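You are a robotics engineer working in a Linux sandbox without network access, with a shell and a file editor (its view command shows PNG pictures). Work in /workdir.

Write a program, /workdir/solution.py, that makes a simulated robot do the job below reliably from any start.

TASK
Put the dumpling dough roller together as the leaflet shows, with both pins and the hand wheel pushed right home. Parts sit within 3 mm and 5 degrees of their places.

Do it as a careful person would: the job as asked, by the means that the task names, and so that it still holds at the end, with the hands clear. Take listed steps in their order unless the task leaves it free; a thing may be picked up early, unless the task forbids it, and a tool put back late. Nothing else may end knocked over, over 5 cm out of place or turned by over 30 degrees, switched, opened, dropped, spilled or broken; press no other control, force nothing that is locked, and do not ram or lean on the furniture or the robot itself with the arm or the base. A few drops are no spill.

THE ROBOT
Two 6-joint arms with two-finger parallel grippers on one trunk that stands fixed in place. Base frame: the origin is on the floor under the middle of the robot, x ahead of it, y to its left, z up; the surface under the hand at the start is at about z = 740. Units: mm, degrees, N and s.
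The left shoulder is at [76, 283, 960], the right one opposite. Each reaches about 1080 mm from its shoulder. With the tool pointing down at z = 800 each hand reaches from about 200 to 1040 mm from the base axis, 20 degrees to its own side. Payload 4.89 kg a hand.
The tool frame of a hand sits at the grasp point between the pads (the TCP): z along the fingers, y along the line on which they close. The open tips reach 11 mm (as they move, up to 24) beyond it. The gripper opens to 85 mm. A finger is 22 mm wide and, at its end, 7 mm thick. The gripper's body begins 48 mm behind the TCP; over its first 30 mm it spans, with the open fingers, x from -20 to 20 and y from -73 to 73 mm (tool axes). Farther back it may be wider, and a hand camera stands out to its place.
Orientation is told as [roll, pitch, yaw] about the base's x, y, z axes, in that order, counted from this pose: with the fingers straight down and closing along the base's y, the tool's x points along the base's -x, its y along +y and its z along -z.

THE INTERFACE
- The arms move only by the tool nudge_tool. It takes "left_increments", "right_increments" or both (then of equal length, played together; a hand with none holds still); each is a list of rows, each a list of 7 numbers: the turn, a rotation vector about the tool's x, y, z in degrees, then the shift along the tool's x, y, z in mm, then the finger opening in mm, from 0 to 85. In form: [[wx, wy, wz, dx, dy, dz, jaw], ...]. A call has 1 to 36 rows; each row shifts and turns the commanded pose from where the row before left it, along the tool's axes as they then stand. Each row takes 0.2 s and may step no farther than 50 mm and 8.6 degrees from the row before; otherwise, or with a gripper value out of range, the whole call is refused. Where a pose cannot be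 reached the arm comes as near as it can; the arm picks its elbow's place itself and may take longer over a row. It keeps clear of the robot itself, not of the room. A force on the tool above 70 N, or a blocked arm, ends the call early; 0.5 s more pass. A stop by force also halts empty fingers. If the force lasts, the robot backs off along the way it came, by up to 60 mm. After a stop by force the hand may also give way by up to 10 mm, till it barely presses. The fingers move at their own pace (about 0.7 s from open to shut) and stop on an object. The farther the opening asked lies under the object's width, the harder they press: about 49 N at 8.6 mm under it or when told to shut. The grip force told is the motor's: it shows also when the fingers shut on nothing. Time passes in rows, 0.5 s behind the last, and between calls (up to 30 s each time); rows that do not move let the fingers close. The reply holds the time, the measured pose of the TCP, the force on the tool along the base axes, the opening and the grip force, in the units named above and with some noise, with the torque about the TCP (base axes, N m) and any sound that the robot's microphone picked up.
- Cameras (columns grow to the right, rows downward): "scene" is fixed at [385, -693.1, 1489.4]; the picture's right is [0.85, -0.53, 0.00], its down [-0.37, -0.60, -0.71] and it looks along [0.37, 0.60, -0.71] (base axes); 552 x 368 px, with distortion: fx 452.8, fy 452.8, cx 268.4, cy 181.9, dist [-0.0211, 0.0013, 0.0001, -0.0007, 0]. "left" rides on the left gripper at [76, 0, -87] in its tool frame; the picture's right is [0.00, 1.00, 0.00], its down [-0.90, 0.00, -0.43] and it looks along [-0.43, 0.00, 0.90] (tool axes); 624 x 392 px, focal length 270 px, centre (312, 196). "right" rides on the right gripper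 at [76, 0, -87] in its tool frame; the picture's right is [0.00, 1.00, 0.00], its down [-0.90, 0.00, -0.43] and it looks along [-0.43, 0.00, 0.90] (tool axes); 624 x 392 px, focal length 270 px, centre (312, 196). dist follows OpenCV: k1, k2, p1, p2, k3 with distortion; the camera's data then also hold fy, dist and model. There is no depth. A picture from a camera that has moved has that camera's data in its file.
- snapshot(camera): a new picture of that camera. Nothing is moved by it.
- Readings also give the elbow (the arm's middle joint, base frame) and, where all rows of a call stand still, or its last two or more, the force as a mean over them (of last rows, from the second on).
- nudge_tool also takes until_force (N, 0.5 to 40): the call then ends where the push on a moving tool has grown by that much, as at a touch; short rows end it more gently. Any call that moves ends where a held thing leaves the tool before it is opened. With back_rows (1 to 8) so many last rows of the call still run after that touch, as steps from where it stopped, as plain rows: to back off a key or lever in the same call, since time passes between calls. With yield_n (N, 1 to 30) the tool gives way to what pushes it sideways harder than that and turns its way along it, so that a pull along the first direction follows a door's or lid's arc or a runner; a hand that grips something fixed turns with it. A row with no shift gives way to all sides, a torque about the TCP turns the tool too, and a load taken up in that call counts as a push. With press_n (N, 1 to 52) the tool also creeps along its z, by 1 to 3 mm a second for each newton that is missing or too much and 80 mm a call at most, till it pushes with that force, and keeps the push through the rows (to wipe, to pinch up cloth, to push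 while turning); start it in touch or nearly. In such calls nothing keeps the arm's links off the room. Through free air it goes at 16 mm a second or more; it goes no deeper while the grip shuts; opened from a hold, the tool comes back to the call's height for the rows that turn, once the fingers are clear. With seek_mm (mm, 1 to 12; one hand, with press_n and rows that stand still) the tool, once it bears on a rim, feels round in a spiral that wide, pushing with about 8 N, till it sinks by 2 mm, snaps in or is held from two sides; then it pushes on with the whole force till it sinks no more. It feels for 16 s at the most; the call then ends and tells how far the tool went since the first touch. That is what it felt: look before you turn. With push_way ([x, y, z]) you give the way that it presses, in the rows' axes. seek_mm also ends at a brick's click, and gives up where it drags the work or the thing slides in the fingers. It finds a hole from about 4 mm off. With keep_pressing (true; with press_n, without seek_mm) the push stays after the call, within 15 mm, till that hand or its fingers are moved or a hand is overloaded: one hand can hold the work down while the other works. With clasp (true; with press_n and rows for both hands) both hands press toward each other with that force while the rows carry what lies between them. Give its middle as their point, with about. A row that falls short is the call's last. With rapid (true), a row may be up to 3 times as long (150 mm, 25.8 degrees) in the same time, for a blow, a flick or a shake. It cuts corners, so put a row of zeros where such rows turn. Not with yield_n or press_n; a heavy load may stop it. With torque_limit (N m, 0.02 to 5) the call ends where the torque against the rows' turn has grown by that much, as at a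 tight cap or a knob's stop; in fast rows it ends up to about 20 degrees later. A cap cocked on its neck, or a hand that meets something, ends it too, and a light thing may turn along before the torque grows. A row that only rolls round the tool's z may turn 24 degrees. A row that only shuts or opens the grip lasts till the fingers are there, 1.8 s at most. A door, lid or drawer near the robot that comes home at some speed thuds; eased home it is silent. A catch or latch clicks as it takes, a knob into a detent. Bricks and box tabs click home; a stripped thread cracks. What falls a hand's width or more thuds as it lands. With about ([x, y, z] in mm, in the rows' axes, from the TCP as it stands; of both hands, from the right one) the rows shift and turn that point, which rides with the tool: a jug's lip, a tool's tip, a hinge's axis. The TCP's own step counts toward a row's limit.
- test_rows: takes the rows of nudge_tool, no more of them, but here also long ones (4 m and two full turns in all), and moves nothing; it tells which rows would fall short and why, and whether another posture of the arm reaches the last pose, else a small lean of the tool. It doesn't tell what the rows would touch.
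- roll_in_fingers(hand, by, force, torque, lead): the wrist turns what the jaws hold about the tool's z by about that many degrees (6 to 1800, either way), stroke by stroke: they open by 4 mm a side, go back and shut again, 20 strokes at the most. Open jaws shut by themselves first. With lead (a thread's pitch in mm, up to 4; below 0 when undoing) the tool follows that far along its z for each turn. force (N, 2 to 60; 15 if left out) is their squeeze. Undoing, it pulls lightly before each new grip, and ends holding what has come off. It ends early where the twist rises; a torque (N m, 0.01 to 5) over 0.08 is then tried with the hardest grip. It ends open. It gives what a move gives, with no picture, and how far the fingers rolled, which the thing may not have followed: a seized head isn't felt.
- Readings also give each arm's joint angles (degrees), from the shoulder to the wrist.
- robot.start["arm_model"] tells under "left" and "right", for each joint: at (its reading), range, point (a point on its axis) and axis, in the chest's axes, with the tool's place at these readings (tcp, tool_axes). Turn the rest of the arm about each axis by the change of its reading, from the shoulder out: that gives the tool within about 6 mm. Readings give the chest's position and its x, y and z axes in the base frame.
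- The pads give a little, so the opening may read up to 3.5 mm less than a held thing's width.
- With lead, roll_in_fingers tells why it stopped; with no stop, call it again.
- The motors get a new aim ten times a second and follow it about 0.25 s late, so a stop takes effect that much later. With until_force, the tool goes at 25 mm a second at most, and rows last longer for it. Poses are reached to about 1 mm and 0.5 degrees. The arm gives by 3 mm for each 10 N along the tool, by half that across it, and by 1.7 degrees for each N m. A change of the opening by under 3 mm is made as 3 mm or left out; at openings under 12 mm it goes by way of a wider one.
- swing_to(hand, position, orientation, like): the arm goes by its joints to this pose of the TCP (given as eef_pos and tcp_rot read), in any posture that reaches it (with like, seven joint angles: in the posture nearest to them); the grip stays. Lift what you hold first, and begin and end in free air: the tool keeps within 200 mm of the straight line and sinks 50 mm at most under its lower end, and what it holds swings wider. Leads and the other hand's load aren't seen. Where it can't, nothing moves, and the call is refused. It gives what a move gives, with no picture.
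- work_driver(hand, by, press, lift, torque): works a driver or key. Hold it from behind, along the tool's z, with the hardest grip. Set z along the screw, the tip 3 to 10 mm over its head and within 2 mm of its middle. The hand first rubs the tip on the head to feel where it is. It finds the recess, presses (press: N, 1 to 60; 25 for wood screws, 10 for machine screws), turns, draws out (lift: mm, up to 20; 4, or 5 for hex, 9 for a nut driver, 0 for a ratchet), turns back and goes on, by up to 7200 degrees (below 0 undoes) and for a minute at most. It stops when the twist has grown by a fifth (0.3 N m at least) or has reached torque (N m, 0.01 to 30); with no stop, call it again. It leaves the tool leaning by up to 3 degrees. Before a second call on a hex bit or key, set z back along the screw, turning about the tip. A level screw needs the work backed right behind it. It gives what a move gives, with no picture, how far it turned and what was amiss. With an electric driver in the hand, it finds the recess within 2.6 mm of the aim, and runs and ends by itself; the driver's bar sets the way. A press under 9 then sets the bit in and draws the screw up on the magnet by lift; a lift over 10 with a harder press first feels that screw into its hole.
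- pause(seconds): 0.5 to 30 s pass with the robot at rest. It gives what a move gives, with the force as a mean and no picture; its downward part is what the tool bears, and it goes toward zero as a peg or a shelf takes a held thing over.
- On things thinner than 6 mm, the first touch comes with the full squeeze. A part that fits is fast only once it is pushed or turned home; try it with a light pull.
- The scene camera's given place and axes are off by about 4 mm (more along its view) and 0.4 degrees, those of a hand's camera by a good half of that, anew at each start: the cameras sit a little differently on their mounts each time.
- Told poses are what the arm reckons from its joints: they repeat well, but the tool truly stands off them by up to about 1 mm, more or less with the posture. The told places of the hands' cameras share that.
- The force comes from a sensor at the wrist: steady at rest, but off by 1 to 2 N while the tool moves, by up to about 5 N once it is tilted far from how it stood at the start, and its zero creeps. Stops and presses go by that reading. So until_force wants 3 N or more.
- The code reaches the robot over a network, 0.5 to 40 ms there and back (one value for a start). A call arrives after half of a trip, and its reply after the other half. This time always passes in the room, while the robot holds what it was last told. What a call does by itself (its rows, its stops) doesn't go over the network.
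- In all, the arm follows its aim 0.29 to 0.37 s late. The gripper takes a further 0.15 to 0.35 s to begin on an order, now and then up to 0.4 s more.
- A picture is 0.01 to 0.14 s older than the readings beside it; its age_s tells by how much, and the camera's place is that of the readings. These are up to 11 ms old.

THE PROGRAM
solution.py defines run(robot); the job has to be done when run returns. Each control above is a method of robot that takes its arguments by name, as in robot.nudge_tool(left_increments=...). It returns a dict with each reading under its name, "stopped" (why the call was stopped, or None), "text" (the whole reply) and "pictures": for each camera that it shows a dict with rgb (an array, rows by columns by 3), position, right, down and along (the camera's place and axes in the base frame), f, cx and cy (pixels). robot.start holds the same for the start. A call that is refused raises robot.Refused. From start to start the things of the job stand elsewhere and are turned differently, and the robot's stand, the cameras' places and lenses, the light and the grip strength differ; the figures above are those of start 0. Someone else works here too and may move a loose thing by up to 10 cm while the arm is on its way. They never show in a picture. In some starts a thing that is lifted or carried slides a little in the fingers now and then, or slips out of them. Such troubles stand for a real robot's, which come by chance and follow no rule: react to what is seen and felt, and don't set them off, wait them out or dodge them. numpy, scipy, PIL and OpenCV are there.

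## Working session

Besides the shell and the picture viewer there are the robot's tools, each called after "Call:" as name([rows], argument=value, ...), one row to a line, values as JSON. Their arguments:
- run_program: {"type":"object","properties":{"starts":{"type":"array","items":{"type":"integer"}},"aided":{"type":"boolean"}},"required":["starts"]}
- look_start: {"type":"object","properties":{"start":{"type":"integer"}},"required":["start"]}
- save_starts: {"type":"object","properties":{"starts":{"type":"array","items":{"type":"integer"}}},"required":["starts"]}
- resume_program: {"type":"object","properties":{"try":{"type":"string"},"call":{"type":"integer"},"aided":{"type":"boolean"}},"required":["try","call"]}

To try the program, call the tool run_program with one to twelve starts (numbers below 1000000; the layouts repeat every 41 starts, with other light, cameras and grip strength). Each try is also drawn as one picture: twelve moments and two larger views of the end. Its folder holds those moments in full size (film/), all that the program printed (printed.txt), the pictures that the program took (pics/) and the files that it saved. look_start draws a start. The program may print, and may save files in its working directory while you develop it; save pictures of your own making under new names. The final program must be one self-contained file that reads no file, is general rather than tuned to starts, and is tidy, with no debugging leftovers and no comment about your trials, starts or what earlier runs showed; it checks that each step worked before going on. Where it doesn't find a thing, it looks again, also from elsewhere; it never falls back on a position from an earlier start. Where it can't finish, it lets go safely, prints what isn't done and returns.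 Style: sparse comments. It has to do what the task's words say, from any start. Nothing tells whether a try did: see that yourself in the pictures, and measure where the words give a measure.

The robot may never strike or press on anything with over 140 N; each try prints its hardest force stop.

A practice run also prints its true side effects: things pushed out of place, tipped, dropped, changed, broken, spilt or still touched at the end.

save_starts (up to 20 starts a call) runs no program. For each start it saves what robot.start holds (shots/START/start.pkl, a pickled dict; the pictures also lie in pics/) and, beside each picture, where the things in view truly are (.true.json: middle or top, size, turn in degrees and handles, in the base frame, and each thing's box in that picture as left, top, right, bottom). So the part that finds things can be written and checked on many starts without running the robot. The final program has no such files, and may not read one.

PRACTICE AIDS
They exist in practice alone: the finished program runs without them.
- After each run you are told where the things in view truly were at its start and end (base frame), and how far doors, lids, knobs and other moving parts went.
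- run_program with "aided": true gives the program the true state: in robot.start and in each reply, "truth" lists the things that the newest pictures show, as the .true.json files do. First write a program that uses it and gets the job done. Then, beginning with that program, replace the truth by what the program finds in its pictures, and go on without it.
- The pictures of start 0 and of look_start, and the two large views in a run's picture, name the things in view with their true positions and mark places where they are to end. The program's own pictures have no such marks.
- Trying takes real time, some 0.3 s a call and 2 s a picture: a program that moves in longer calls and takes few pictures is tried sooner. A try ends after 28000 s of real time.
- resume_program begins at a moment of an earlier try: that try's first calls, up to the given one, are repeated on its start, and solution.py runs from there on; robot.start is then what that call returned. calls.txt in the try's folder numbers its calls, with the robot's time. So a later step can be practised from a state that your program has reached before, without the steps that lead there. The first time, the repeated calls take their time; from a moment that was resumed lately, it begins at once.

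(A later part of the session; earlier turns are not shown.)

```bash
cd /workdir && cat src/h_job.py
```

```text
# ---------------------------------------------------------------- the job

EDGE_ON = ("green", "yellow", "wheel")
PECKS = [(0, 0), (0, 0)] + [(r * np.cos(a), r * np.sin(a)) for r, n in ((0.8, 6), (1.4, 8), (2.0, 8)) for a in np.arange(n) * 3.77]


class Job(Bench):
    def pick(self, move, part):
        """Takes the part from where it lies, or from the other hand."""
        arm, before, giver = move.arm, part.T, self.other(move.arm)
        self.travel(arm, part.T @ move.pull @ move.G @ shift(z=-BACK_OFF))
        arm.go(jaw=move.opening)
        score = self.sight(part, [self.look(arm)], (2,) * 6 if giver.load else ON_TABLE)
        note("  pick", score, part.score, inv(before) @ part.T)  #DEV
        if score < (0.35 if giver.load else 0.62 * part.score):
            part.T = before
            raise Trouble(f"the {part.kind} part is not where it was")
        if not giver.load and np.any(np.greater(apart(before, part.T), (4, 6))):
            return
        grip = part.T @ move.pull @ move.G
        above = grip @ shift(z=8 - BACK_OFF)
        self.failed.append((arm, grip))
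        stages = np.arange(move.opening, move.width + 20, -12) if apart(move.pull, np.eye(4))[1] > 1 else [move.width]
        entry = grip @ deeper(move.width, max(stages, default=move.width))
        arm.go(above)
        if not arm.go(entry, until_force=7) and apart(arm.pose, entry)[0] > 2.5:
            note("  pick stopped", inv(grip) @ arm.pose, arm.force)  #DEV
            arm.go(above)
            raise Trouble("the fingers met something")
        for jaw in stages[1:]:
            arm.go(grip @ deeper(move.width, jaw), jaw=jaw, free=False)
        arm.go(jaw=move.width - 12, rest=2, free=False)
        arm.grip = move
        if not self.holds(arm):
            note("  closed", arm.width, move.width, inv(grip) @ arm.pose, arm.force)  #DEV
            arm.go(jaw=move.opening, rest=2)
            arm.go(above)
            raise Trouble("the grip missed")
        arm.load, arm.hold, arm.rest = part, inv(move.G), grip if giver.load else moved(grip, 30 * Z)
        if giver.load:
            self.let_go(giver, giver.grip.opening - giver.grip.width, shift(z=-2 * BACK_OFF))
        elif not arm.go(moved(arm.aim, 30 * Z), step=8):
            raise Trouble("the part could not be lifted")
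        note("  lifted", arm.width - move.width, arm.force)  #DEV

    def holds(self, arm):
        return max(arm.grip.width - 4.5, 1.5) < arm.width < arm.grip.width + 2.5

    def in_hand(self, arm, pictures, match):
        """Fits the held part as the pads allow it to sit. One view must show clearly that it has slid before that is believed."""
        part, slid, fits = arm.load, untwist(arm.hold @ arm.grip.G), []

        def suppose(T, spread, doubt, rounds=1):
            part.T = T
            scores = [match(part, pictures, spread, arm.pose) for _ in range(rounds)]
            fits.append((scores[-1] - doubt, self.seen_frame, part.T))

        if part.kind == "tray" or part.kind in EDGE_ON and (arm.grip.width > 13 or np.abs(slid[3::2]).max() > 1.5):
            start, loose = arm.hold, np.array((2, 0.4, 3, 1.5, 3, 1.5))
        else:
            start, loose = twist(slid * (1, 0, 1, 0, 1, 0)) @ inv(arm.grip.G), np.array((2, 0.1, 3, 0.12, 4, 0.15))
        for firmness, doubt in (((1, 1, 0.05, 1, 0.04, 1), 0), ((1, 1, 1, 1, 0.04, 1), 0.025), (1, 0.06))[2 * (len(pictures) > 1):]:
            suppose(arm.pose @ start, loose * firmness, doubt * (len(pictures) == 1))
        if max(f[0] for f in fits) < min(0.62, 0.75 * part.score):
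            slips = itertools.product(range(-12, 13, 4), [0], range(-4, 17, 4), [0], range(-18, 19, 6), [0])
            tries = [Thing(part.kind, arm.pose @ twist(slip) @ start) for slip in slips]
            for slipped in sorted(tries, key=lambda t: -judge(t, pictures, self.besides(part)))[:3]:
                suppose(slipped.T, np.maximum(loose, np.array((3, 0.4, 3, 2.5, 4, 2)) * (part.kind in EDGE_ON)), 0.1, 2)
        note("  in hand", *[x for s, _, T in fits for x in (s, untwist(inv(arm.pose) @ T @ inv(start))[[0, 2, 3, 4]])])  #DEV
        _, self.seen_frame, part.T = max(fits, key=lambda option: option[0])
        arm.hold = inv(arm.pose) @ part.T

    def let_go(self, arm, spare, back):
        arm.load.T, arm.load = arm.pose @ arm.hold, None
        arm.go(jaw=arm.grip.width + spare, rest=3, free=False)
        arm.go(arm.aim @ back, step=12)

    def pass_on(self, move):
        """Sets the held part down to grip it anew, or gives it to the other hand."""
        arm, part = move.arm, move.arm.load
        self.travel(arm, moved(move.target, 30 * Z * (not move.then)) @ inv(arm.hold))
        self.in_hand(arm, [self.look(arm)], self.sight)
        if move.then:
            return self.pick(move.then, part)
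        down = move.target @ inv(arm.hold)
        arm.go(moved(down, 20 * Z))
        arm.go(moved(down, -8 * Z), until_force=4, step=5, free=False)
        note("  laid", inv(move.target) @ arm.pose @ arm.hold, arm.force)  #DEV
        if (arm.pose - down)[2, 3] > 6:
            arm.go(moved(down, 30 * Z))
            raise Trouble("something lies where the part was to be set down")
        self.let_go(arm, 10, shift(z=-BACK_OFF))
        self.sight(part, [self.look(arm)], (3, 3, 1, 3, 3, 4))
        note("  lies", inv(move.target) @ part.T)  #DEV

    def follow_shaft(self, seat):
        """Looks closely at the square end of the roller, and turns and shifts the wheel's seat with it."""
        roller, pictures, fits = next(t for t in self.things if t.kind == "square"), [], []
        axis = self.frame.T @ shift(z=seat.T[2, 3])
        for side in (axis[:3, 0], Z):
            arm = self.watch(roller, apply(axis, SHAPES["shaft"].marks), side, (140, 170, 210, 260), [p.T[:3, 2] for p in pictures])
            pictures.append(self.look(arm))
        end = Thing("shaft", axis)
        roller.shape, roller.T = SHAPES["plain"], axis @ shift(-3)
        for roll in range(0, 90, 9):
            end.T = axis @ turn(X, roll)
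            score = self.measure(end, pictures, (1.5, 0.4, 0.4, 3, 0.1, 0.1), axis)
            fits.append((score, inv(self.seen_frame) @ end.T))
        weights = np.exp([score / 0.03 for score, _ in fits])
        roll = np.angle(weights @ [complex(*T[1:3, 1]) ** 4 for _, T in fits], deg=True) / 4
        place = shift(np.average([T[0, 3] for _, T in fits], weights=weights), 0, seat.T[2, 3]) @ turn(X, roll)
        roller.shape, roller.T, seat.T = SHAPES["square"], self.frame.T @ place, place @ shift(WHEEL_ON_SHAFT)
        note("  shaft", place, *[f"{s:.2f}@{heading(T[1:3, 1]):.0f}" for s, T in fits])  #DEV

    def insert(self, move, seat):
        arm, eye, part = move.arm, self.other(move.arm), move.arm.load
        inside, planned, watchers = inv(self.frame.T) @ move.target, inv(move.G), [arm]
        across, goal = np.eye(3)[seat.way == 0], move.short or (-1.2 if seat.kind == "wheel" else -6)
        self.seen_frame, eye_due = self.frame.T, 0 if seat.kind in EDGE_ON else 2

        def way():
            return self.seen_frame[:3, :3] @ seat.way

        def tool(short, aside=(0, 0)):
            return self.seen_frame @ moved(inside, np.dot(aside, across) - short * seat.way) @ inv(arm.hold)

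        def left():
            return (tool(0) @ arm.hold - arm.pose @ arm.hold)[:3, 3] @ way()

        def slide(short, **options):
            arm.go(moved(arm.aim, (left() - short) * way()), free=False, **options)

        self.travel(arm, tool(seat.travel))
        if eye_due and not self.sees_frame(arm):
            eye_due = 0
        for attempt, aside in enumerate(PECKS):
            if attempt == eye_due:
                marks = apply(move.target, part.shape.marks)
                marks = np.vstack([marks[marks @ way() >= np.median(marks @ way())] - seat.travel * way(), marks[::4]])
                watchers += [eye] * self.post(eye, part, marks, arm.pose[:3, 1], [tool(move.short), tool(move.short) @ move.back])
            for _ in range(3):
                self.in_hand(arm, [self.look(a) for a in watchers], self.measure)
                if np.any(np.greater(apart(arm.hold, planned), (5, 7))):
                    note("  SLID", arm.hold @ inv(planned))  #DEV
                    return
                if seat.kind == "tray":
                    # the hand has little room between the posts, so it keeps its planned lean
                    arm.hold = pose(arm.hold[:3, 3], planned[:3, :3])
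                if np.all(np.less(apart(arm.pose, tool(seat.travel)), (4, 2))):
                    break
                arm.go(tool(seat.travel), rest=2)
            if seat.kind == "tray":
                arm.go(tool(seat.travel - 4), rest=2)
                arm.go(tool(14), until_force=5, step=10, free=False)
            arm.go(tool(min(left(), seat.travel) - 4, aside), rest=2, until_force=8)
            arm.aim = arm.pose
            arm.go(tool(goal, aside), until_force=5, step=10, free=False)
            note("  in", left(), move.short, self.seen_frame[:3, :3].T @ arm.force, inv(self.seen_frame @ inside) @ arm.pose @ arm.hold)  #DEV
            if move.short + 2 < left() and seat.kind not in EDGE_ON and attempt % 2 == 0 and self.holds(arm):
                arm.feel(way(), 2.5)
                note("  felt", left(), self.seen_frame[:3, :3].T @ arm.force, inv(self.seen_frame @ inside) @ arm.pose @ arm.hold)  #DEV
            if move.short + 2 < left() < seat.depth - (6 if seat.kind == "wheel" else 2) and seat.kind != "tray":
                slide(goal, until_force=12, yield_n=3, step=5)
                note("  on", left(), self.seen_frame[:3, :3].T @ arm.force, inv(self.seen_frame @ inside) @ arm.pose @ arm.hold)  #DEV
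            if not self.holds(arm):
                raise Trouble("the part left the fingers")
            if left() < move.short + 2:
                break
            slide(seat.travel, step=10)
            if seat.kind == "wheel" and attempt == 6:
                raise Trouble("the hand wheel does not go on")
        else:
            raise Trouble(f"the {seat.name} does not go in")
        if left() < move.short - 1.5 and move.short:
            slide(move.short, step=5)
        if seat.kind == "pin" and not move.short:
            slide(-10, until_force=15, step=2)
        self.let_go(arm, 5, move.back)
        seat.entered = part
        self.make_fast(seat, watchers)

    def inspect(self, seat, watchers):
        """How far the part that has entered the seat is short of its place, and how well the pictures bear that out."""
        part, fits, tried = seat.entered, [], []
        inside = seat.fitting(inv(self.frame.T) @ part.T)
        marks, shown = apply(self.frame.T @ inside, part.shape.marks), (inside - inv(self.frame.T) @ part.T)[:3, 3] @ seat.way
        spread = np.r_[0.5 + 3 * np.abs(seat.way), 10 if seat.kind == "wheel" else 1, 1, 1]
        for _ in range(2):
            if tried or not any(self.sees_frame(a) and unseen(marks, apply(a.pose, CAMERA[:3, 3]), self.besides(part)) < 0.8 for a in watchers):
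                watchers = [self.watch(part, marks, self.frame.T[:3, int(seat.way[0] != 0)], avoid=tried)]
            pictures = [self.look(a) for a in watchers]
            tried = [p.T[:3, 2] for p in pictures]
            for short in np.linspace(0, shown, int(max(shown, 0) / 7) + 1 + int(shown > 3)):
                part.T = self.frame.T @ moved(inside, -short * seat.way)
                score = self.measure(part, pictures, spread, pose(part.T[:3, 3], self.frame.T[:3, :3]))
                fits.append((score, self.seen_frame, inv(self.seen_frame) @ part.T))
            part.score, self.seen_frame, seen = max(fits, key=lambda found: found[0])
            part.T = self.frame.T @ seen
            note("  seated", [round(f[0], 2) for f in fits], np.r_[(seen - inside)[:3, 3], untwist(seen @ inv(inside))[3:]])  #DEV
            if part.score > 0.38:
                break
        return (inside - seen)[:3, 3] @ seat.way

    def make_fast(self, seat, watchers=()):
        """Checks a part that has been let go in its seat, and pushes it home where it is short."""
        part = seat.entered
        for force in (10, 18, 26, None):
            short = self.inspect(seat, watchers)
            if part.score < 0.3:
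                self.things.remove(part)
                raise Trouble(f"the {seat.name} is not to be seen in its place")
            if short < {"wheel": 0.5 if force == 10 else 1.2, "pin": 1.2}.get(seat.kind, 2.4):
                part.built, seat.part = True, part
                return
            if not force or seat.kind == "tray":
                break
            watchers = self.push(seat, short, force)
        if seat.way[2]:
            seat.entered = None
        raise Trouble(f"the {seat.name} stays short of its place")

    def push(self, seat, short, force):
        part, way = seat.entered, self.seen_frame[:3, :3] @ seat.way
        home = self.seen_frame @ seat.fitting(inv(self.frame.T) @ part.T)
        for arm, opening, T in itertools.islice(pushes(self.arms, part, home, way, short, self.things), 5):
            start, eye = moved(T, -(short + 7) * way), self.other(arm)
            note("  push", arm.hand, inv(home) @ T, force)  #DEV
            self.park(eye)
            if not self.reach(arm, start @ shift(z=-BACK_OFF)):
                continue
            arm.go(jaw=opening)
            arm.go(start, until_force=6)
            # the wheel takes its roller along, so it is pushed hardly farther than its place
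            arm.go(moved(T, (force / 8 + 4 * (seat.kind != "wheel")) * way), until_force=force, step=2, rest=2, free=False)
            note("  pushed", (arm.pose - T)[:3, 3] @ way, bool(arm.stopped), self.seen_frame[:3, :3].T @ arm.force)  #DEV
            part.T = moved(part.T, (short + min((arm.pose - T)[:3, 3] @ way, 0)) * way)
            arm.go(start, start @ shift(z=-BACK_OFF), step=10)
            marks, side = apply(part.T, part.shape.marks), np.cross(way, Z if abs(way[2]) < 0.7 else self.frame.T[:3, 1])
            return [eye] * self.post(eye, part, marks, side) + [arm]
        if seat.way[2]:
            seat.entered = None
        raise Trouble(f"the {seat.name} cannot be pushed home")

    def advance(self, seat):
        """Takes the next step toward filling the seat: a pick, a change of grip, or the putting in."""
        keep(self, seat.name)  #DEV
        if seat.entered in self.things:
            return self.make_fast(seat)
        held, options = [arm.load for arm in self.arms if arm.load], []
        for part in held or [t for t in self.things if t.kind == seat.kind and not t.built]:
            if not held:
                upright(part)
            options.append((*plan(self.arms, part, seat, self.frame.T @ seat.T, self.frame.T[:3, :3] @ seat.way,
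                                  self.things, self.top, self.failed), part))
        cost, move, part = min(options, key=lambda option: option[0], default=(0, None, None))
        if not move:
            raise Trouble(f"no grip serves for the {seat.name}" if part else f"the {seat.name} is not to be seen")
        note(" " * bool(held) + seat.name, cost, plan.chain, move.arm.hand, "short", move.short, *[] if held else ["at", part.T[:3, 3], "G", move.G])  #DEV
        self.park(self.other(move.arm))
        if not held:
            self.pick(move, part)
        elif move.short is None:
            self.pass_on(move)
        else:
            self.insert(move, seat)

    def recover(self):
        for arm in self.arms:
            if arm.load and not self.holds(arm):
                self.things.remove(arm.load)
                arm.load = None
                arm.go(jaw=arm.grip.width + 8, rest=2)
        for arm in sorted(self.arms, key=lambda arm: arm.load is not None):
            self.park(arm)
        self.survey()

    def fill(self, seat):
        self.failed, troubles, handled = [], 0, 0
        for step in range(40):
            try:
                if handled < troubles or step == 0:
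                    if handled < troubles:
                        self.recover()
                    if seat.kind == "wheel" and seat.entered not in self.things:
                        self.follow_shaft(seat)
                    handled = troubles
                self.advance(seat)
            except Trouble as trouble:
                note("TROUBLE", trouble)  #DEV
                troubles += 1
                if troubles > 6:
                    raise
            if seat.part:
                return
        raise Trouble(f"the {seat.name} does not stay in its place")

    def drag_frame(self, arm, tools):
        """Takes the frame by two posts, raises that side a little and draws it along like a barrow, in short legs."""
        G, (mm, degrees) = inv(self.frame.T) @ tools[0], apart(tools[0], tools[-1])
        self.park(self.other(arm))
        self.travel(arm, tools[0] @ shift(z=-BACK_OFF))
        arm.go(jaw=85)
        for leg in np.array_split(tools[1:], int(max(mm / 80, degrees / 35)) + 1):
            score = self.sight(self.frame, [self.look(arm)], (6, 6, 1, 0.15, 0.15, 3))
            self.move_frame(self.frame.T)
            note("  frame", score, inv(arm.pose @ shift(z=BACK_OFF)) @ self.frame.T @ G)  #DEV
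            if score < 0.5:
                break
            arm.go(self.frame.T @ G @ shift(z=-BACK_OFF))
            if arm.go(self.frame.T @ G, until_force=7):
                arm.go(jaw=POSTS_WIDTH - 15, rest=3, free=False)
                if abs(arm.width - POSTS_WIDTH) < 3:
                    arm.go(moved(arm.aim, 9 * Z), step=3, rest=2, free=False)
                    arm.go(*[moved(T, 9 * Z) for T in leg], step=8, rest=2, free=False)
                    note("  dragged", inv(leg[-1]) @ arm.pose, arm.force, arm.stopped)  #DEV
                    arm.aim = arm.pose
                    arm.go(moved(arm.aim, (tools[0] - arm.aim)[2, 3] * Z), step=2, rest=2, yield_n=5, free=False)
                    self.move_frame(arm.pose @ inv(G))
                arm.go(jaw=85, rest=3, free=False)
            arm.go(arm.aim @ shift(z=-BACK_OFF), step=10)
        self.park(arm)
        self.survey()

    def make_room(self):
        """Moves the frame where it stands too far off, or too close to the leaflet, to be built up."""
        for _ in range(3):
            now = awkwardness(self.arms, self.frame.T, self.things, self.top)
            note("awkward", now)  #DEV
            if now.max(initial=0) < 7:
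                return
            options = [(awkwardness(self.arms, goal, self.things, self.top).sum() + k, goal, arm, tools)
                       for k, (goal, arm, tools) in enumerate(itertools.islice(drags(self.arms, self.frame, self.things), 4))]
            note("  options", *[x for o in options for x in (o[0], untwist(o[1])[[0, 1, 5]])])  #DEV
            cost, _, arm, tools = min(options, key=lambda option: option[0], default=(np.inf,) * 4)
            if cost > now.sum() - 5:
                return
            self.drag_frame(arm, tools)

    def assemble(self):
        self.survey()
        self.make_room()
        for seat in self.seats:
            if not seat.part:
                self.fill(seat)

    def finish(self):
        """Sets down whatever is held and takes both hands away."""
        for arm in self.arms:
            if arm.load:
                self.set_aside(arm)
            self.park(arm)

    def set_aside(self, arm):
        part = arm.load
        level = pose(rot=(arm.pose @ arm.hold)[:3, :3])
        for place in spare_places(part.kind, self.besides(part), self.top)[::12]:
            down = shift(*place[:2, 3]) @ resting(part.kind, level) @ inv(arm.hold)
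            way = self.way_to(arm, moved(down, 40 * Z))
            if way:
                self.travel(arm, way[-1], way)
                break
        arm.go(moved(arm.aim, (TABLE - 5 - apply(arm.pose @ arm.hold, part.shape.corners)[:, 2].min()) * Z), until_force=4, step=10, free=False)
        self.let_go(arm, 10, shift(z=-BACK_OFF))


def run(robot):
    job = Job(robot)
    for steps in (job.assemble, job.finish):
        try:
            steps()
        except (Trouble, robot.Refused) as trouble:
            note("GAVE UP", trouble)  #DEV
            print(f"Stopped: {trouble}.")
    undone = [seat.name for seat in job.seats if not seat.part]
    print(f"Not in place: {', '.join(undone)}." if undone else "The dough roller is assembled.")
    keep(job, "end")  #DEV
```

Call:
run_program(starts=[43,44,46,52,58,64,18,28,30,37])

```text
start 43: the program ran to its end; ended at 1216 s after 627 calls; force stops 0; side effects: roller wheel is still touched; picture: runs/026_start43/film.png
truly, at the start (base frame, mm): dough roller frame middle [810.0, 31.0, 813.0], turned 91.0 degrees; low bearing block middle [627.0, 415.0, 755.0], turned -90.0 degrees; tall bearing block middle [627.0, 340.0, 769.0], turned -90.0 degrees; drilled bearing block middle [627.0, 265.0, 762.0], turned -90.0 degrees; locking pin middle [648.0, -280.0, 767.0], turned -90.0 degrees; low bearing block middle [756.0, 361.0, 755.0], turned -23.0 degrees; tall bearing block middle [726.0, 486.0, 766.0], turned -9.0 degrees; drilled bearing block middle [753.0, 265.0, 762.0], turned 150.0 degrees; locking pin middle [648.0, -338.0, 767.0], turned -90.0 degrees; square-ended roller shaft middle [789.0, 504.0, 764.0], turned 99.0 degrees; plain roller shaft middle [860.0, 354.0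, 776.0], turned -90.0 degrees; red hand wheel middle [947.0, -336.0, 796.0], turned -1.0 degrees; flour tray middle [592.0, -172.0, 759.0], turned -169.0 degrees; yellow guard plate middle [745.0, -175.0, 806.0], turned -90.0 degrees; green outlet plate middle [835.0, -175.0, 806.0], turned -90.0 degrees; grey parts board middle [745.0, -240.0, 763.0], turned -90.0 degrees
truly, at the end (base frame, mm): dough roller frame middle [810.0, 31.0, 813.0], turned 91.0 degrees; low bearing block middle [811.0, -25.0, 804.0], turned -89.0 degrees; tall bearing block middle [809.0, 87.0, 834.0], turned -89.0 degrees; low bearing block middle [809.0, 88.0, 804.0], turned 91.0 degrees; tall bearing block middle [811.0, -25.0, 834.0], turned -89.0 degrees; drilled bearing block middle [809.0, 87.0, 871.0], turned 91.0 degrees; locking pin middle [819.0, 87.0, 874.0], turned 1.0 degrees; square-ended roller shaft middle [810.0, 38.0, 812.0], turned 91.0 degrees; plain roller shaft middle [810.0, 26.0, 856.0], turned 91.0 degrees; red hand wheel middle [619.0, 37.0, 826.0], turned -1.0 degrees; flour tray middle [810.0, 32.0, 760.0], turned -89.0 degrees; yellow guard plate middle [840.0, 31.0, 849.0], turned -89.0 degrees; green outlet plate middle [780.0, 32.0, 849.0], turned -89.0 degrees; grey parts board middle [745.0, 340.0, 758.0], turned -90.0 degrees; grey parts board middle [745.0, -240.0, 763.0], turned -90.0 degrees; leaflet middle [1021.0, 77.0, 873.0], turned -88.0 degrees
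Stopped: no free way for the arm.
Stopped: the arm was stopped on its way.
Not in place: hand wheel.

start 44: the program ran to its end; ended at 1009 s after 561 calls; force stops 0; side effects: none; picture: runs/026_start44/film.png
truly, at the start (base frame, mm): dough roller frame middle [750.0, -53.0, 813.0], turned -67.0 degrees; low bearing block middle [577.0, 315.0, 755.0], turned -90.0 degrees; tall bearing block middle [577.0, 240.0, 769.0], turned -90.0 degrees; drilled bearing block middle [577.0, 165.0, 762.0], turned -90.0 degrees; locking pin middle [594.0, -392.0, 767.0], turned -94.0 degrees; low bearing block middle [657.0, 286.0, 755.0], turned -102.0 degrees; tall bearing block middle [674.0, 386.0, 766.0], turned 161.0 degrees; drilled bearing block middle [769.0, 102.0, 760.0], turned 129.0 degrees; locking pin middle [590.0, -450.0, 767.0], turned -94.0 degrees; square-ended roller shaft middle [730.0, 239.0, 776.0], turned -90.0 degrees; plain roller shaft middle [995.0, 210.0, 761.0], turned -114.0 degrees; red hand wheel middle [944.0, -377.0, 753.0], turned -175.0 degrees; flour tray middle [529.0, -319.0, 758.0], turned 16.0 degrees; yellow guard plate middle [698.0, -295.0, 806.0], turned -94.0 degrees; green outlet plate middle [788.0, -302.0, 806.0], turned -94.0 degrees; grey parts board middle [695.0, 240.0, 758.0], turned -90.0 degrees
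truly, at the end (base frame, mm): dough roller frame middle [741.0, -55.0, 813.0], turned -102.0 degrees; tall bearing block middle [753.0, 0.0, 834.0], turned -102.0 degrees; drilled bearing block middle [753.0, 0.0, 871.0], turned -103.0 degrees; locking pin middle [744.0, 3.0, 874.0], turned -102.0 degrees; tall bearing block middle [729.0, -109.0, 834.0], turned 77.0 degrees; drilled bearing block middle [729.0, -110.0, 871.0], turned -103.0 degrees; locking pin middle [719.0, -108.0, 874.0], turned -102.0 degrees; square-ended roller shaft middle [739.0, -64.0, 812.0], turned -103.0 degrees; plain roller shaft middle [742.0, -49.0, 856.0], turned -102.0 degrees; red hand wheel middle [717.0, -157.0, 811.0], turned -103.0 degrees; flour tray middle [740.0, -54.0, 762.0], turned 77.0 degrees; yellow guard plate middle [711.0, -48.0, 849.0], turned -102.0 degrees; green outlet plate middle [770.0, -61.0, 849.0], turned -102.0 degrees; grey parts board middle [694.0, -360.0, 763.0], turned -94.0 degrees
The dough roller is assembled.

start 46: the program ran to its end; ended at 969 s after 492 calls; force stops 0; side effects: none; picture: runs/026_start46/film.png
truly, at the start (base frame, mm): dough roller frame middle [819.0, -33.0, 813.0], turned -107.0 degrees; low bearing block middle [677.0, 365.0, 755.0], turned -90.0 degrees; tall bearing block middle [677.0, 290.0, 769.0], turned -90.0 degrees; drilled bearing block middle [677.0, 215.0, 762.0], turned -90.0 degrees; locking pin middle [698.0, -330.0, 767.0], turned -90.0 degrees; low bearing block middle [782.0, 419.0, 754.0], turned -157.0 degrees; tall bearing block middle [747.0, 246.0, 769.0], turned -94.0 degrees; drilled bearing block middle [922.0, 124.0, 755.0], turned 135.0 degrees; locking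 pin middle [682.0, -452.0, 752.0], turned -162.0 degrees; square-ended roller shaft middle [830.0, 289.0, 776.0], turned -90.0 degrees; plain roller shaft middle [926.0, 402.0, 768.0], turned -54.0 degrees; red hand wheel middle [1048.0, -392.0, 753.0], turned 167.0 degrees; flour tray middle [543.0, -302.0, 752.0], turned -4.0 degrees; yellow guard plate middle [795.0, -225.0, 806.0], turned -90.0 degrees; green outlet plate middle [885.0, -225.0, 806.0], turned -90.0 degrees; grey parts board middle [795.0, -290.0, 763.0], turned -90.0 degrees
truly, at the end (base frame, mm): dough roller frame middle [755.0, -30.0, 813.0], turned -123.0 degrees; low bearing block middle [724.0, -77.0, 804.0], turned -123.0 degrees; tall bearing block middle [724.0, -77.0, 834.0], turned -123.0 degrees; drilled bearing block middle [785.0, 18.0, 871.0], turned -123.0 degrees; locking pin middle [778.0, 23.0, 874.0], turned -123.0 degrees; tall bearing block middle [785.0, 18.0, 834.0], turned -123.0 degrees; drilled bearing block middle [725.0, -76.0, 871.0], turned 58.0 degrees; locking pin middle [717.0, -72.0, 874.0], turned -123.0 degrees; square-ended roller shaft middle [750.0, -37.0, 812.0], turned -123.0 degrees; plain roller shaft middle [758.0, -25.0, 856.0], turned -123.0 degrees; red hand wheel middle [698.0, -118.0, 811.0], turned -123.0 degrees; flour tray middle [755.0, -29.0, 760.0], turned 57.0 degrees; yellow guard plate middle [730.0, -14.0, 849.0], turned -123.0 degrees; green outlet plate middle [780.0, -46.0, 849.0], turned 57.0 degrees
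The dough roller is assembled.

start 52: the program ran to its end; ended at 966 s after 448 calls; force stops 0; side effects: none; picture: runs/026_start52/film.png
truly, at the start (base frame, mm): dough roller frame middle [854.0, -97.0, 813.0], turned -19.0 degrees; low bearing block middle [677.0, 265.0, 755.0], turned -90.0 degrees; tall bearing block middle [677.0, 190.0, 769.0], turned -90.0 degrees; drilled bearing block middle [677.0, 115.0, 762.0], turned -90.0 degrees; locking pin middle [698.0, -430.0, 767.0], turned -90.0 degrees; low bearing block middle [782.0, 240.0, 755.0], turned -82.0 degrees; tall bearing block middle [802.0, 176.0, 769.0], turned 36.0 degrees; drilled bearing block middle [752.0, 115.0, 762.0], turned -90.0 degrees; locking pin middle [662.0, -574.0, 749.0], turned -108.0 degrees; square-ended roller shaft middle [925.0, 291.0, 768.0], turned 162.0 degrees; plain roller shaft middle [971.0, 179.0, 765.0], turned -5.0 degrees; red hand wheel middle [880.0, -464.0, 806.0], turned -90.0 degrees; flour tray middle [533.0, -377.0, 752.0], turned 131.0 degrees; yellow guard plate middle [795.0, -325.0, 806.0], turned -90.0 degrees; green outlet plate middle [885.0, -325.0, 806.0], turned -90.0 degrees; grey parts board middle [795.0, 190.0, 758.0], turned -90.0 degrees
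truly, at the end (base frame, mm): dough roller frame middle [811.0, -76.0, 813.0], turned -37.0 degrees; tall bearing block middle [766.0, -41.0, 834.0], turned -37.0 degrees; locking pin middle [760.0, -49.0, 874.0], turned -37.0 degrees; low bearing block middle [856.0, -109.0, 804.0], turned -37.0 degrees; tall bearing block middle [855.0, -109.0, 834.0], turned 143.0 degrees; drilled bearing block middle [855.0, -109.0, 871.0], turned -37.0 degrees; locking pin middle [850.0, -117.0, 874.0], turned -36.0 degrees; square-ended roller shaft middle [817.0, -80.0, 812.0], turned -37.0 degrees; plain roller shaft middle [806.0, -72.0, 856.0], turned -37.0 degrees; red hand wheel middle [894.0, -138.0, 811.0], turned -37.0 degrees; flour tray middle [810.0, -75.0, 762.0], turned 143.0 degrees; yellow guard plate middle [793.0, -100.0, 849.0], turned -37.0 degrees; green outlet plate middle [828.0, -51.0, 849.0], turned -37.0 degrees
The dough roller is assembled.

start 58: the program ran to its end; ended at 798 s after 391 calls; force stops 0; side effects: none; picture: runs/026_start58/film.png
truly, at the start (base frame, mm): dough roller frame middle [808.0, -29.0, 813.0], turned 160.0 degrees; low bearing block middle [627.0, 365.0, 755.0], turned -90.0 degrees; tall bearing block middle [627.0, 290.0, 769.0], turned -90.0 degrees; drilled bearing block middle [627.0, 215.0, 762.0], turned -90.0 degrees; locking pin middle [652.0, -336.0, 767.0], turned -91.0 degrees; low bearing block middle [720.0, 357.0, 755.0], turned 132.0 degrees; tall bearing block middle [702.0, 290.0, 769.0], turned -90.0 degrees; drilled bearing block middle [847.0, 119.0, 755.0], turned -39.0 degrees; locking pin middle [646.0, -461.0, 749.0], turned 79.0 degrees; square-ended roller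 shaft middle [797.0, 553.0, 761.0], turned 167.0 degrees; plain roller shaft middle [860.0, 304.0, 776.0], turned -90.0 degrees; red hand wheel middle [987.0, -264.0, 753.0], turned -137.0 degrees; flour tray middle [578.0, -247.0, 757.0], turned -23.0 degrees; yellow guard plate middle [750.0, -233.0, 806.0], turned -91.0 degrees; green outlet plate middle [840.0, -234.0, 806.0], turned -91.0 degrees; grey parts board middle [745.0, 290.0, 758.0], turned -90.0 degrees
truly, at the end (base frame, mm): dough roller frame middle [808.0, -29.0, 813.0], turned 160.0 degrees; tall bearing block middle [861.0, -47.0, 834.0], turned -20.0 degrees; drilled bearing block middle [861.0, -48.0, 871.0], turned -20.0 degrees; locking pin middle [865.0, -39.0, 874.0], turned 160.0 degrees; tall bearing block middle [756.0, -10.0, 834.0], turned 160.0 degrees; drilled bearing block middle [756.0, -10.0, 871.0], turned -20.0 degrees; locking pin middle [759.0, -1.0, 874.0], turned -19.0 degrees; square-ended roller shaft middle [801.0, -26.0, 812.0], turned 160.0 degrees; plain roller shaft middle [815.0, -31.0, 856.0], turned 160.0 degrees; red hand wheel middle [711.0, 6.0, 811.0], turned 160.0 degrees; flour tray middle [808.0, -29.0, 760.0], turned -19.0 degrees; yellow guard plate middle [818.0, -1.0, 849.0], turned 160.0 degrees; green outlet plate middle [798.0, -56.0, 849.0], turned -20.0 degrees
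The dough roller is assembled.

start 64: the program ran to its end; ended at 867 s after 415 calls; force stops 0; side effects: none; picture: runs/026_start64/film.png
truly, at the start (base frame, mm): dough roller frame middle [664.0, 44.0, 813.0], turned -89.0 degrees; low bearing block middle [527.0, 465.0, 755.0], turned -90.0 degrees; tall bearing block middle [527.0, 390.0, 769.0], turned -90.0 degrees; drilled bearing block middle [527.0, 315.0, 762.0], turned -90.0 degrees; locking pin middle [545.0, -244.0, 767.0], turned -93.0 degrees; low bearing block middle [673.0, 524.0, 753.0], turned 78.0 degrees; tall bearing block middle [745.0, 320.0, 769.0], turned -29.0 degrees; drilled bearing block middle [744.0, 156.0, 755.0], turned -137.0 degrees; locking pin middle [542.0, -302.0, 767.0], turned -93.0 degrees; square-ended roller shaft middle [680.0, 389.0, 776.0], turned -90.0 degrees; plain roller shaft middle [809.0, 385.0, 767.0], turned 175.0 degrees; red hand wheel middle [891.0, -239.0, 753.0], turned 133.0 degrees; flour tray middle [562.0, -158.0, 759.0], turned -78.0 degrees; yellow guard plate middle [647.0, -144.0, 806.0], turned -93.0 degrees; green outlet plate middle [737.0, -149.0, 806.0], turned -93.0 degrees; grey parts board middle [644.0, -209.0, 763.0], turned -93.0 degrees
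truly, at the end (base frame, mm): dough roller frame middle [664.0, 44.0, 813.0], turned -89.0 degrees; tall bearing block middle [663.0, 100.0, 834.0], turned -89.0 degrees; drilled bearing block middle [663.0, 100.0, 871.0], turned -89.0 degrees; locking pin middle [655.0, -13.0, 874.0], turned -89.0 degrees; drilled bearing block middle [664.0, -12.0, 871.0], turned -90.0 degrees; locking pin middle [654.0, 99.0, 874.0], turned -90.0 degrees; square-ended roller shaft middle [664.0, 36.0, 812.0], turned -90.0 degrees; plain roller shaft middle [663.0, 50.0, 856.0], turned -90.0 degrees; red hand wheel middle [664.0, -60.0, 811.0], turned -90.0 degrees; flour tray middle [664.0, 44.0, 760.0], turned 90.0 degrees; yellow guard plate middle [633.0, 44.0, 849.0], turned -89.0 degrees; green outlet plate middle [694.0, 44.0, 849.0], turned -89.0 degrees; grey parts board middle [645.0, 390.0, 758.0], turned -90.0 degrees
The dough roller is assembled.

start 18: the program ran to its end; ended at 771 s after 385 calls; force stops 0; side effects: none; picture: runs/026_start18/film.png
truly, at the start (base frame, mm): dough roller frame middle [742.0, 90.0, 813.0], turned 95.0 degrees; low bearing block middle [577.0, 415.0, 755.0], turned -90.0 degrees; tall bearing block middle [577.0, 340.0, 769.0], turned -90.0 degrees; drilled bearing block middle [541.0, 263.0, 760.0], turned -79.0 degrees; locking pin middle [477.0, -315.0, 749.0], turned 166.0 degrees; low bearing block middle [655.0, 306.0, 755.0], turned 93.0 degrees; tall bearing block middle [641.0, 505.0, 753.0], turned -69.0 degrees; drilled bearing block middle [806.0, -37.0, 755.0], turned -129.0 degrees; locking pin middle [598.0, -338.0, 767.0], turned -90.0 degrees; square-ended roller shaft middle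 [730.0, 339.0, 776.0], turned -90.0 degrees; plain roller shaft middle [810.0, 354.0, 776.0], turned -90.0 degrees; red hand wheel middle [780.0, -314.0, 806.0], turned -90.0 degrees; flour tray middle [507.0, -205.0, 756.0], turned 9.0 degrees; yellow guard plate middle [695.0, -175.0, 806.0], turned -90.0 degrees; green outlet plate middle [785.0, -175.0, 806.0], turned -90.0 degrees; grey parts board middle [695.0, 340.0, 758.0], turned -90.0 degrees
truly, at the end (base frame, mm): dough roller frame middle [741.0, 90.0, 813.0], turned 95.0 degrees; low bearing block middle [737.0, 146.0, 804.0], turned -85.0 degrees; drilled bearing block middle [737.0, 146.0, 871.0], turned -86.0 degrees; tall bearing block middle [737.0, 146.0, 834.0], turned 95.0 degrees; locking pin middle [747.0, 147.0, 874.0], turned 95.0 degrees; square-ended roller shaft middle [741.0, 98.0, 812.0], turned 95.0 degrees; plain roller shaft middle [742.0, 85.0, 856.0], turned 95.0 degrees; red hand wheel middle [734.0, 193.0, 811.0], turned 95.0 degrees; yellow guard plate middle [772.0, 93.0, 849.0], turned -85.0 degrees; green outlet plate middle [712.0, 88.0, 849.0], turned 95.0 degrees; grey parts board middle [695.0, 340.0, 758.0], turned -90.0 degrees
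The dough roller is assembled.

start 28: the program ran to its end; ended at 2929 s after 1561 calls; force stops 0; side effects: none; picture: runs/026_start28/film.png
truly, at the start (base frame, mm): dough roller frame middle [758.0, -27.0, 813.0], turned -93.0 degrees; low bearing block middle [577.0, 315.0, 755.0], turned -90.0 degrees; tall bearing block middle [577.0, 240.0, 769.0], turned -90.0 degrees; drilled bearing block middle [577.0, 165.0, 762.0], turned -90.0 degrees; locking pin middle [585.0, -390.0, 767.0], turned -90.0 degrees; low bearing block middle [725.0, 376.0, 752.0], turned -101.0 degrees; tall bearing block middle [655.0, 206.0, 769.0], turned -82.0 degrees; drilled bearing block middle [652.0, 165.0, 762.0], turned -90.0 degrees; locking pin middle [554.0, -479.0, 753.0], turned 118.0 degrees; square-ended roller shaft middle [730.0, 239.0, 776.0], turned -90.0 degrees; plain roller shaft middle [656.0, 317.0, 768.0], turned -91.0 degrees; red hand wheel middle [950.0, -534.0, 753.0], turned 172.0 degrees; flour tray middle [573.0, -312.0, 759.0], turned 92.0 degrees; yellow guard plate middle [682.0, -286.0, 806.0], turned -90.0 degrees; green outlet plate middle [772.0, -286.0, 806.0], turned -90.0 degrees; grey parts board middle [695.0, 240.0, 758.0], turned -90.0 degrees
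truly, at the end (base frame, mm): dough roller frame middle [662.0, 17.0, 813.0], turned -87.0 degrees; tall bearing block middle [660.0, 73.0, 834.0], turned -87.0 degrees; drilled bearing block middle [660.0, 73.0, 871.0], turned -87.0 degrees; locking pin middle [585.0, -390.0, 767.0], turned -90.0 degrees; low bearing block middle [665.0, -39.0, 804.0], turned 93.0 degrees; tall bearing block middle [665.0, -39.0, 834.0], turned -87.0 degrees; drilled bearing block middle [470.0, 1.0, 755.0], turned -87.0 degrees; locking pin middle [554.0, -479.0, 753.0], turned 118.0 degrees; square-ended roller shaft middle [663.0, 8.0, 812.0], turned -87.0 degrees; plain roller shaft middle [663.0, 22.0, 856.0], turned -87.0 degrees; red hand wheel middle [950.0, -534.0, 753.0], turned 172.0 degrees; flour tray middle [663.0, 17.0, 760.0], turned -87.0 degrees; yellow guard plate middle [682.0, -286.0, 806.0], turned -90.0 degrees; green outlet plate middle [772.0, -286.0, 806.0], turned -90.0 degrees; grey parts board middle [682.0, -351.0, 763.0], turned -90.0 degrees
Stopped: the drilled block on the wheel side does not go in.
Not in place: drilled block on the wheel side, pin on the gear side, pin on the wheel side, green plate, yellow plate, hand wheel.

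start 30: the program ran to its end; ended at 842 s after 405 calls; force stops 0; side effects: none; picture: runs/026_start30/film.png
truly, at the start (base frame, mm): dough roller frame middle [762.0, 26.0, 813.0], turned -85.0 degrees; low bearing block middle [627.0, 415.0, 755.0], turned -90.0 degrees; tall bearing block middle [627.0, 340.0, 769.0], turned -90.0 degrees; drilled bearing block middle [627.0, 265.0, 762.0], turned -90.0 degrees; locking pin middle [649.0, -284.0, 767.0], turned -92.0 degrees; low bearing block middle [706.0, 437.0, 755.0], turned -149.0 degrees; tall bearing block middle [709.0, 353.0, 769.0], turned -112.0 degrees; drilled bearing block middle [867.0, 233.0, 762.0], turned -42.0 degrees; locking pin middle [646.0, -342.0, 767.0], turned -92.0 degrees; square-ended roller shaft middle [780.0, 339.0, 776.0], turned -90.0 degrees; plain roller shaft middle [860.0, 354.0, 776.0], turned -90.0 degrees; red hand wheel middle [974.0, -269.0, 771.0], turned -149.0 degrees; flour tray middle [663.0, -192.0, 759.0], turned 68.0 degrees; yellow guard plate middle [749.0, -183.0, 806.0], turned -92.0 degrees; green outlet plate middle [839.0, -187.0, 806.0], turned -92.0 degrees; grey parts board middle [745.0, 340.0, 758.0], turned -90.0 degrees
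truly, at the end (base frame, mm): dough roller frame middle [762.0, 26.0, 813.0], turned -85.0 degrees; tall bearing block middle [757.0, 83.0, 834.0], turned -85.0 degrees; drilled bearing block middle [757.0, 82.0, 871.0], turned -85.0 degrees; locking pin middle [758.0, -30.0, 874.0], turned -85.0 degrees; low bearing block middle [767.0, -30.0, 804.0], turned 95.0 degrees; tall bearing block middle [768.0, -30.0, 834.0], turned -85.0 degrees; drilled bearing block middle [767.0, -29.0, 871.0], turned 95.0 degrees; locking pin middle [748.0, 82.0, 874.0], turned -85.0 degrees; square-ended roller shaft middle [763.0, 19.0, 812.0], turned -85.0 degrees; plain roller shaft middle [762.0, 32.0, 856.0], turned -85.0 degrees; red hand wheel middle [771.0, -77.0, 811.0], turned -86.0 degrees; flour tray middle [762.0, 28.0, 762.0], turned -84.0 degrees; yellow guard plate middle [732.0, 23.0, 849.0], turned -85.0 degrees; green outlet plate middle [792.0, 30.0, 849.0], turned -85.0 degrees
The dough roller is assembled.

start 37: the program ran to its end; ended at 975 s after 480 calls; force stops 0; side effects: none; picture: runs/026_start37/film.png
truly, at the start (base frame, mm): dough roller frame middle [845.0, -50.0, 813.0], turned -90.0 degrees; low bearing block middle [727.0, 315.0, 755.0], turned -90.0 degrees; tall bearing block middle [727.0, 240.0, 769.0], turned -90.0 degrees; drilled bearing block middle [727.0, 165.0, 762.0], turned -90.0 degrees; locking pin middle [659.0, -362.0, 749.0], turned -5.0 degrees; low bearing block middle [1007.0, 315.0, 753.0], turned -102.0 degrees; tall bearing block middle [848.0, 404.0, 753.0], turned -120.0 degrees; drilled bearing block middle [845.0, 116.0, 762.0], turned 86.0 degrees; locking pin middle [748.0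, -438.0, 767.0], turned -90.0 degrees; square-ended roller shaft middle [880.0, 239.0, 776.0], turned -90.0 degrees; plain roller shaft middle [1003.0, 240.0, 767.0], turned 174.0 degrees; red hand wheel middle [930.0, -414.0, 806.0], turned -90.0 degrees; flour tray middle [766.0, -327.0, 759.0], turned -152.0 degrees; yellow guard plate middle [845.0, -275.0, 806.0], turned -90.0 degrees; green outlet plate middle [935.0, -275.0, 806.0], turned -90.0 degrees; grey parts board middle [845.0, 240.0, 758.0], turned -90.0 degrees
truly, at the end (base frame, mm): dough roller frame middle [845.0, -50.0, 813.0], turned -90.0 degrees; tall bearing block middle [845.0, 7.0, 834.0], turned -90.0 degrees; drilled bearing block middle [845.0, -106.0, 871.0], turned 90.0 degrees; locking pin middle [835.0, -105.0, 874.0], turned -90.0 degrees; low bearing block middle [845.0, -106.0, 804.0], turned -90.0 degrees; tall bearing block middle [845.0, -106.0, 834.0], turned 90.0 degrees; drilled bearing block middle [845.0, 7.0, 871.0], turned 90.0 degrees; locking pin middle [835.0, 6.0, 874.0], turned -90.0 degrees; square-ended roller shaft middle [845.0, -57.0, 812.0], turned -90.0 degrees; plain roller shaft middle [845.0, -43.0, 856.0], turned -90.0 degrees; red hand wheel middle [843.0, -154.0, 811.0], turned -91.0 degrees; flour tray middle [846.0, -51.0, 760.0], turned -90.0 degrees; yellow guard plate middle [816.0, -49.0, 849.0], turned 90.0 degrees; green outlet plate middle [875.0, -50.0, 849.0], turned -90.0 degrees
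The dough roller is assembled.
```

```bash
cd /workdir && cat dev/tr.sh && sh dev/tr.sh 026 | cut -c1-200
```

```text
for d in runs/$1_start*; do echo "== $d"; grep -E -B1 "TEXT heard|TROUBLE|SLID|GAVE|MOVED|again|Traceback|no frame|backing" $d/notes.txt | grep -v "^--\|TEXT stopped\|in hand\|survey leaflet" | sed 's/stopped in row \([0-9]*\) (\([a-z]*\) hand)/r\1/; s/; the commanded pose is now the measured one//; s/^c[0-9]* //; s/the held thing left the tool/LEFT/; s/ G \[.*//' | cut -c1-${2:-130}; done
== runs/026_start18
== runs/026_start28
p18 t135   dragged [2.2 4.0 -6.6 -0.6 -0.1 -1.5] [8.5 5.6 -11.8] False
p34 t210   again frame 0.75 0.63 11.35 11.58
p35 t261   dragged [2.1 3.8 -7.1 -0.7 -0.2 -1.0] [7.9 7.0 -9.9] False
p51 t334   again frame 0.75 0.44 12.68 11.01
p72 t522   pick stopped [-0.1 -0.1 -4.7 -0.2 0.0 0.2] [0.7 0.5 1.5]
p72 t523 TROUBLE the fingers met something
p88 t590   again low 0.74 0.16 13.44 5.13
p100 t763   SLID [0.0 -0.0 5.1 -0.0 -0.0 0.0]
p112 t883  drilled block on the wheel side 0.94 l30 l30 left short 4
p112 t889   TEXT heard: thud
p112 t889 travel stopped r21: LEFT [660.0 138.5 1002.0 74.2 157.2 8.9] [0.3 0.5 0.5]
p112 t889 TROUBLE the arm was stopped on its way
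p131 t999   SLID [5.9 0.0 0.0 -0.0 0.0 0.0]
p137 t1039   SLID [3.1 0.0 3.0 -0.0 -10.2 0.0]
p145 t1087   SLID [-2.7 0.0 1.0 -0.0 8.5 0.0]
p146 t1096   SLID [3.2 -0.0 -1.7 0.0 -8.5 -0.0]
p151 t1135   SLID [2.9 0.0 1.3 0.0 7.6 0.0]
p152 t1145   SLID [-3.0 -0.0 -5.3 -0.0 -0.0 -0.0]
p157 t1184   SLID [-1.3 0.0 4.6 -0.0 -3.6 0.0]
p173 t1266   SLID [-18.5 0.0 3.7 -0.0 37.5 0.0]
p209 t1467   seated [0.73, 0.73] [1.1 -0.2 5.4 -0.1 -0.5 -0.2]
p209 t1467 TROUBLE the drilled block on the wheel side stays short of its place
p234 t1647   seated [0.69, 0.69] [0.2 -0.7 5.2 0.0 -0.2 -0.3]
p234 t1647 TROUBLE the drilled block on the wheel side stays short of its place
p259 t1834   seated [0.68, 0.7] [0.5 -0.9 5.1 -0.3 -0.4 -0.7]
p259 t1834 TROUBLE the drilled block on the wheel side stays short of its place
p284 t2020   seated [0.71, 0.7] [1.2 -0.1 5.3 -0.2 -0.5 0.1]
p284 t2020 TROUBLE the drilled block on the wheel side stays short of its place
p333 t2261   SLID [-1.0 -0.0 -4.9 0.0 13.5 -0.0]
p337 t2302   SLID [-12.9 -0.0 4.0 0.0 34.0 -0.0]
p388 t2585   seated [0.69, 0.69] [1.3 -0.5 5.2 -0.3 -0.3 -0.2]
p388 t2585 TROUBLE the drilled block on the wheel side stays short of its place
p461 t2904   in 31.46 4 [0.1 0.3 -1.0] [-0.5 -2.8 31.5 0.1 -0.1 0.0]
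p461 t2906 TROUBLE the drilled block on the wheel side does not go in
p461 t2906 GAVE UP the drilled block on the wheel side does not go in
== runs/026_start30
p76 t690   pick 0.84 0.94 [-0.1 -1.8 -0.5 -1.0 0.2 -0.5]
p76 t697 TROUBLE the part could not be lifted
== runs/026_start37
p33 t301   SLID [0.0 0.0 7.0 0.0 3.9 0.0]
p35 t325   SLID [2.0 -0.0 0.5 -0.0 -8.4 0.0]
p55 t554  drilled block on the wheel side 0.50 r1 r0 right short 4
p55 t558   TEXT heard: thud
p55 t558 travel stopped r11: LEFT [721.4 110.6 974.8 -176.2 35.6 0.7] [0.2 0.8 -0.6]
p55 t558 TROUBLE the arm was stopped on its way
== runs/026_start43
p20 t152   closed 12.70 24.80 [-0.4 0.2 0.1 0.2 0.3 0.2] [-0.1 0.3 0.7]
p20 t154 TROUBLE the grip missed
p36 t221   again low 0.71 0.00 1.16 1.79
p71 t668 travel stopped r7: LEFT [587.5 -300.8 959.2 159.9 -3.1 -18.6] [-0.3 -0.7 -1.7]
p71 t668 TROUBLE the arm was stopped on its way
p95 t819   SLID [0.5 -0.0 5.5 0.0 -0.4 0.0]
p108 t907   SLID [-0.9 0.0 5.0 0.0 -2.1 0.0]
p116 t928   SLID [-1.3 -0.0 5.1 0.0 -0.1 -0.0]
p139 t1042   SLID [15.1 -0.3 0.5 -0.7 -13.6 0.4]
p144 t1102   SLID [2.0 -0.0 0.9 -0.0 4.4 0.0]
p158 t1149   in 21.58 8 [0.9 -0.5 -3.2] [21.6 -0.1 0.9 0.3 -0.3 0.4]
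p158 t1150 TROUBLE the hand wheel does not go on
p158 t1150   backing out right
p158 t1153   backing out right
p158 t1161   backing out right
p158 t1163   backing out right
p158 t1166   backing out right
p158 t1168   backing out right
p158 t1169 TROUBLE no free way for the arm
p158 t1169   backing out right
p158 t1172   backing out right
p158 t1172   backing out right
p158 t1175   backing out right
p158 t1178   backing out right
p158 t1180   backing out right
p158 t1181 TROUBLE no free way for the arm
p158 t1181   backing out right
p158 t1184   backing out right
p158 t1184   backing out right
p158 t1186   backing out right
p158 t1187   backing out right
p158 t1189   backing out right
p158 t1190 TROUBLE no free way for the arm
p158 t1190   backing out right
p158 t1192   backing out right
p158 t1192   backing out right
p158 t1194   backing out right
p158 t1195   backing out right
p158 t1197   backing out right
p158 t1198 TROUBLE no free way for the arm
p158 t1198   backing out right
p158 t1200   backing out right
p158 t1200   backing out right
p158 t1202   backing out right
p158 t1203   backing out right
p158 t1205   backing out right
p158 t1206 TROUBLE no free way for the arm
p158 t1206   backing out right
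p158 t1208   backing out right
p158 t1208   backing out right
p158 t1210   backing out right
p158 t1211   backing out right
p158 t1213   backing out right
p158 t1214 TROUBLE no free way for the arm
p158 t1214 GAVE UP no free way for the arm
p158 t1216 travel stopped True [613.9 55.2 886.6 115.9 119.9 -39.2] [-0.7 -1.8 -2.3]
p158 t1216 GAVE UP the arm was stopped on its way
== runs/026_start44
p18 t135   dragged [1.3 1.7 -5.1 -0.3 -0.1 -2.3] [4.5 0.7 -16.0] False
p34 t209   again frame 0.70 0.90 6.32 7.15
p125 t828   in 96.59 0 [-0.5 0.1 1.7] [-0.0 2.8 96.6 -0.2 0.1 0.3]
p125 t829 TROUBLE the yellow plate does not go in
== runs/026_start46
p18 t127   dragged [-2.9 5.1 -5.7 -0.5 -0.1 1.4] [6.1 -9.8 -13.1] False
p34 t201   again frame 0.67 0.73 14.72 11.39
p35 t252   share 1.00
p36 t252   FRAME MOVED [0.7 -1.1 0.6 0.0 -0.0 -2.2]
p39 t281   closed 12.70 24.80 [-0.2 -0.4 -0.0 0.0 -0.0 -0.1] [-0.2 0.0 0.0]
p39 t284 TROUBLE the grip missed
p55 t350   again low 0.72 0.00 0.00 0.00
== runs/026_start52
p18 t120   frame 0.35 [-10.6 2.1 3.1 0.1 1.2 -2.2]
p34 t190   again frame 0.80 0.91 7.89 9.62
p35 t202   pick -0.07 0.64 [-0.2 -4.9 0.2 -0.7 -0.0 -1.4]
p35 t202 TROUBLE the tray part is not where it was
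p51 t272   again tray 0.64 -0.14 5.58 5.92
== runs/026_start58
== runs/026_start64
p38 t394   closed 12.50 24.80 [0.1 0.2 0.1 0.4 0.1 0.1] [0.9 0.0 1.0]
p38 t397 TROUBLE the grip missed
p54 t463   again drilled 0.79 0.01 8.28 4.78
p91 t793   SLID [-0.9 0.1 9.0 -5.4 0.4 -0.3]
```

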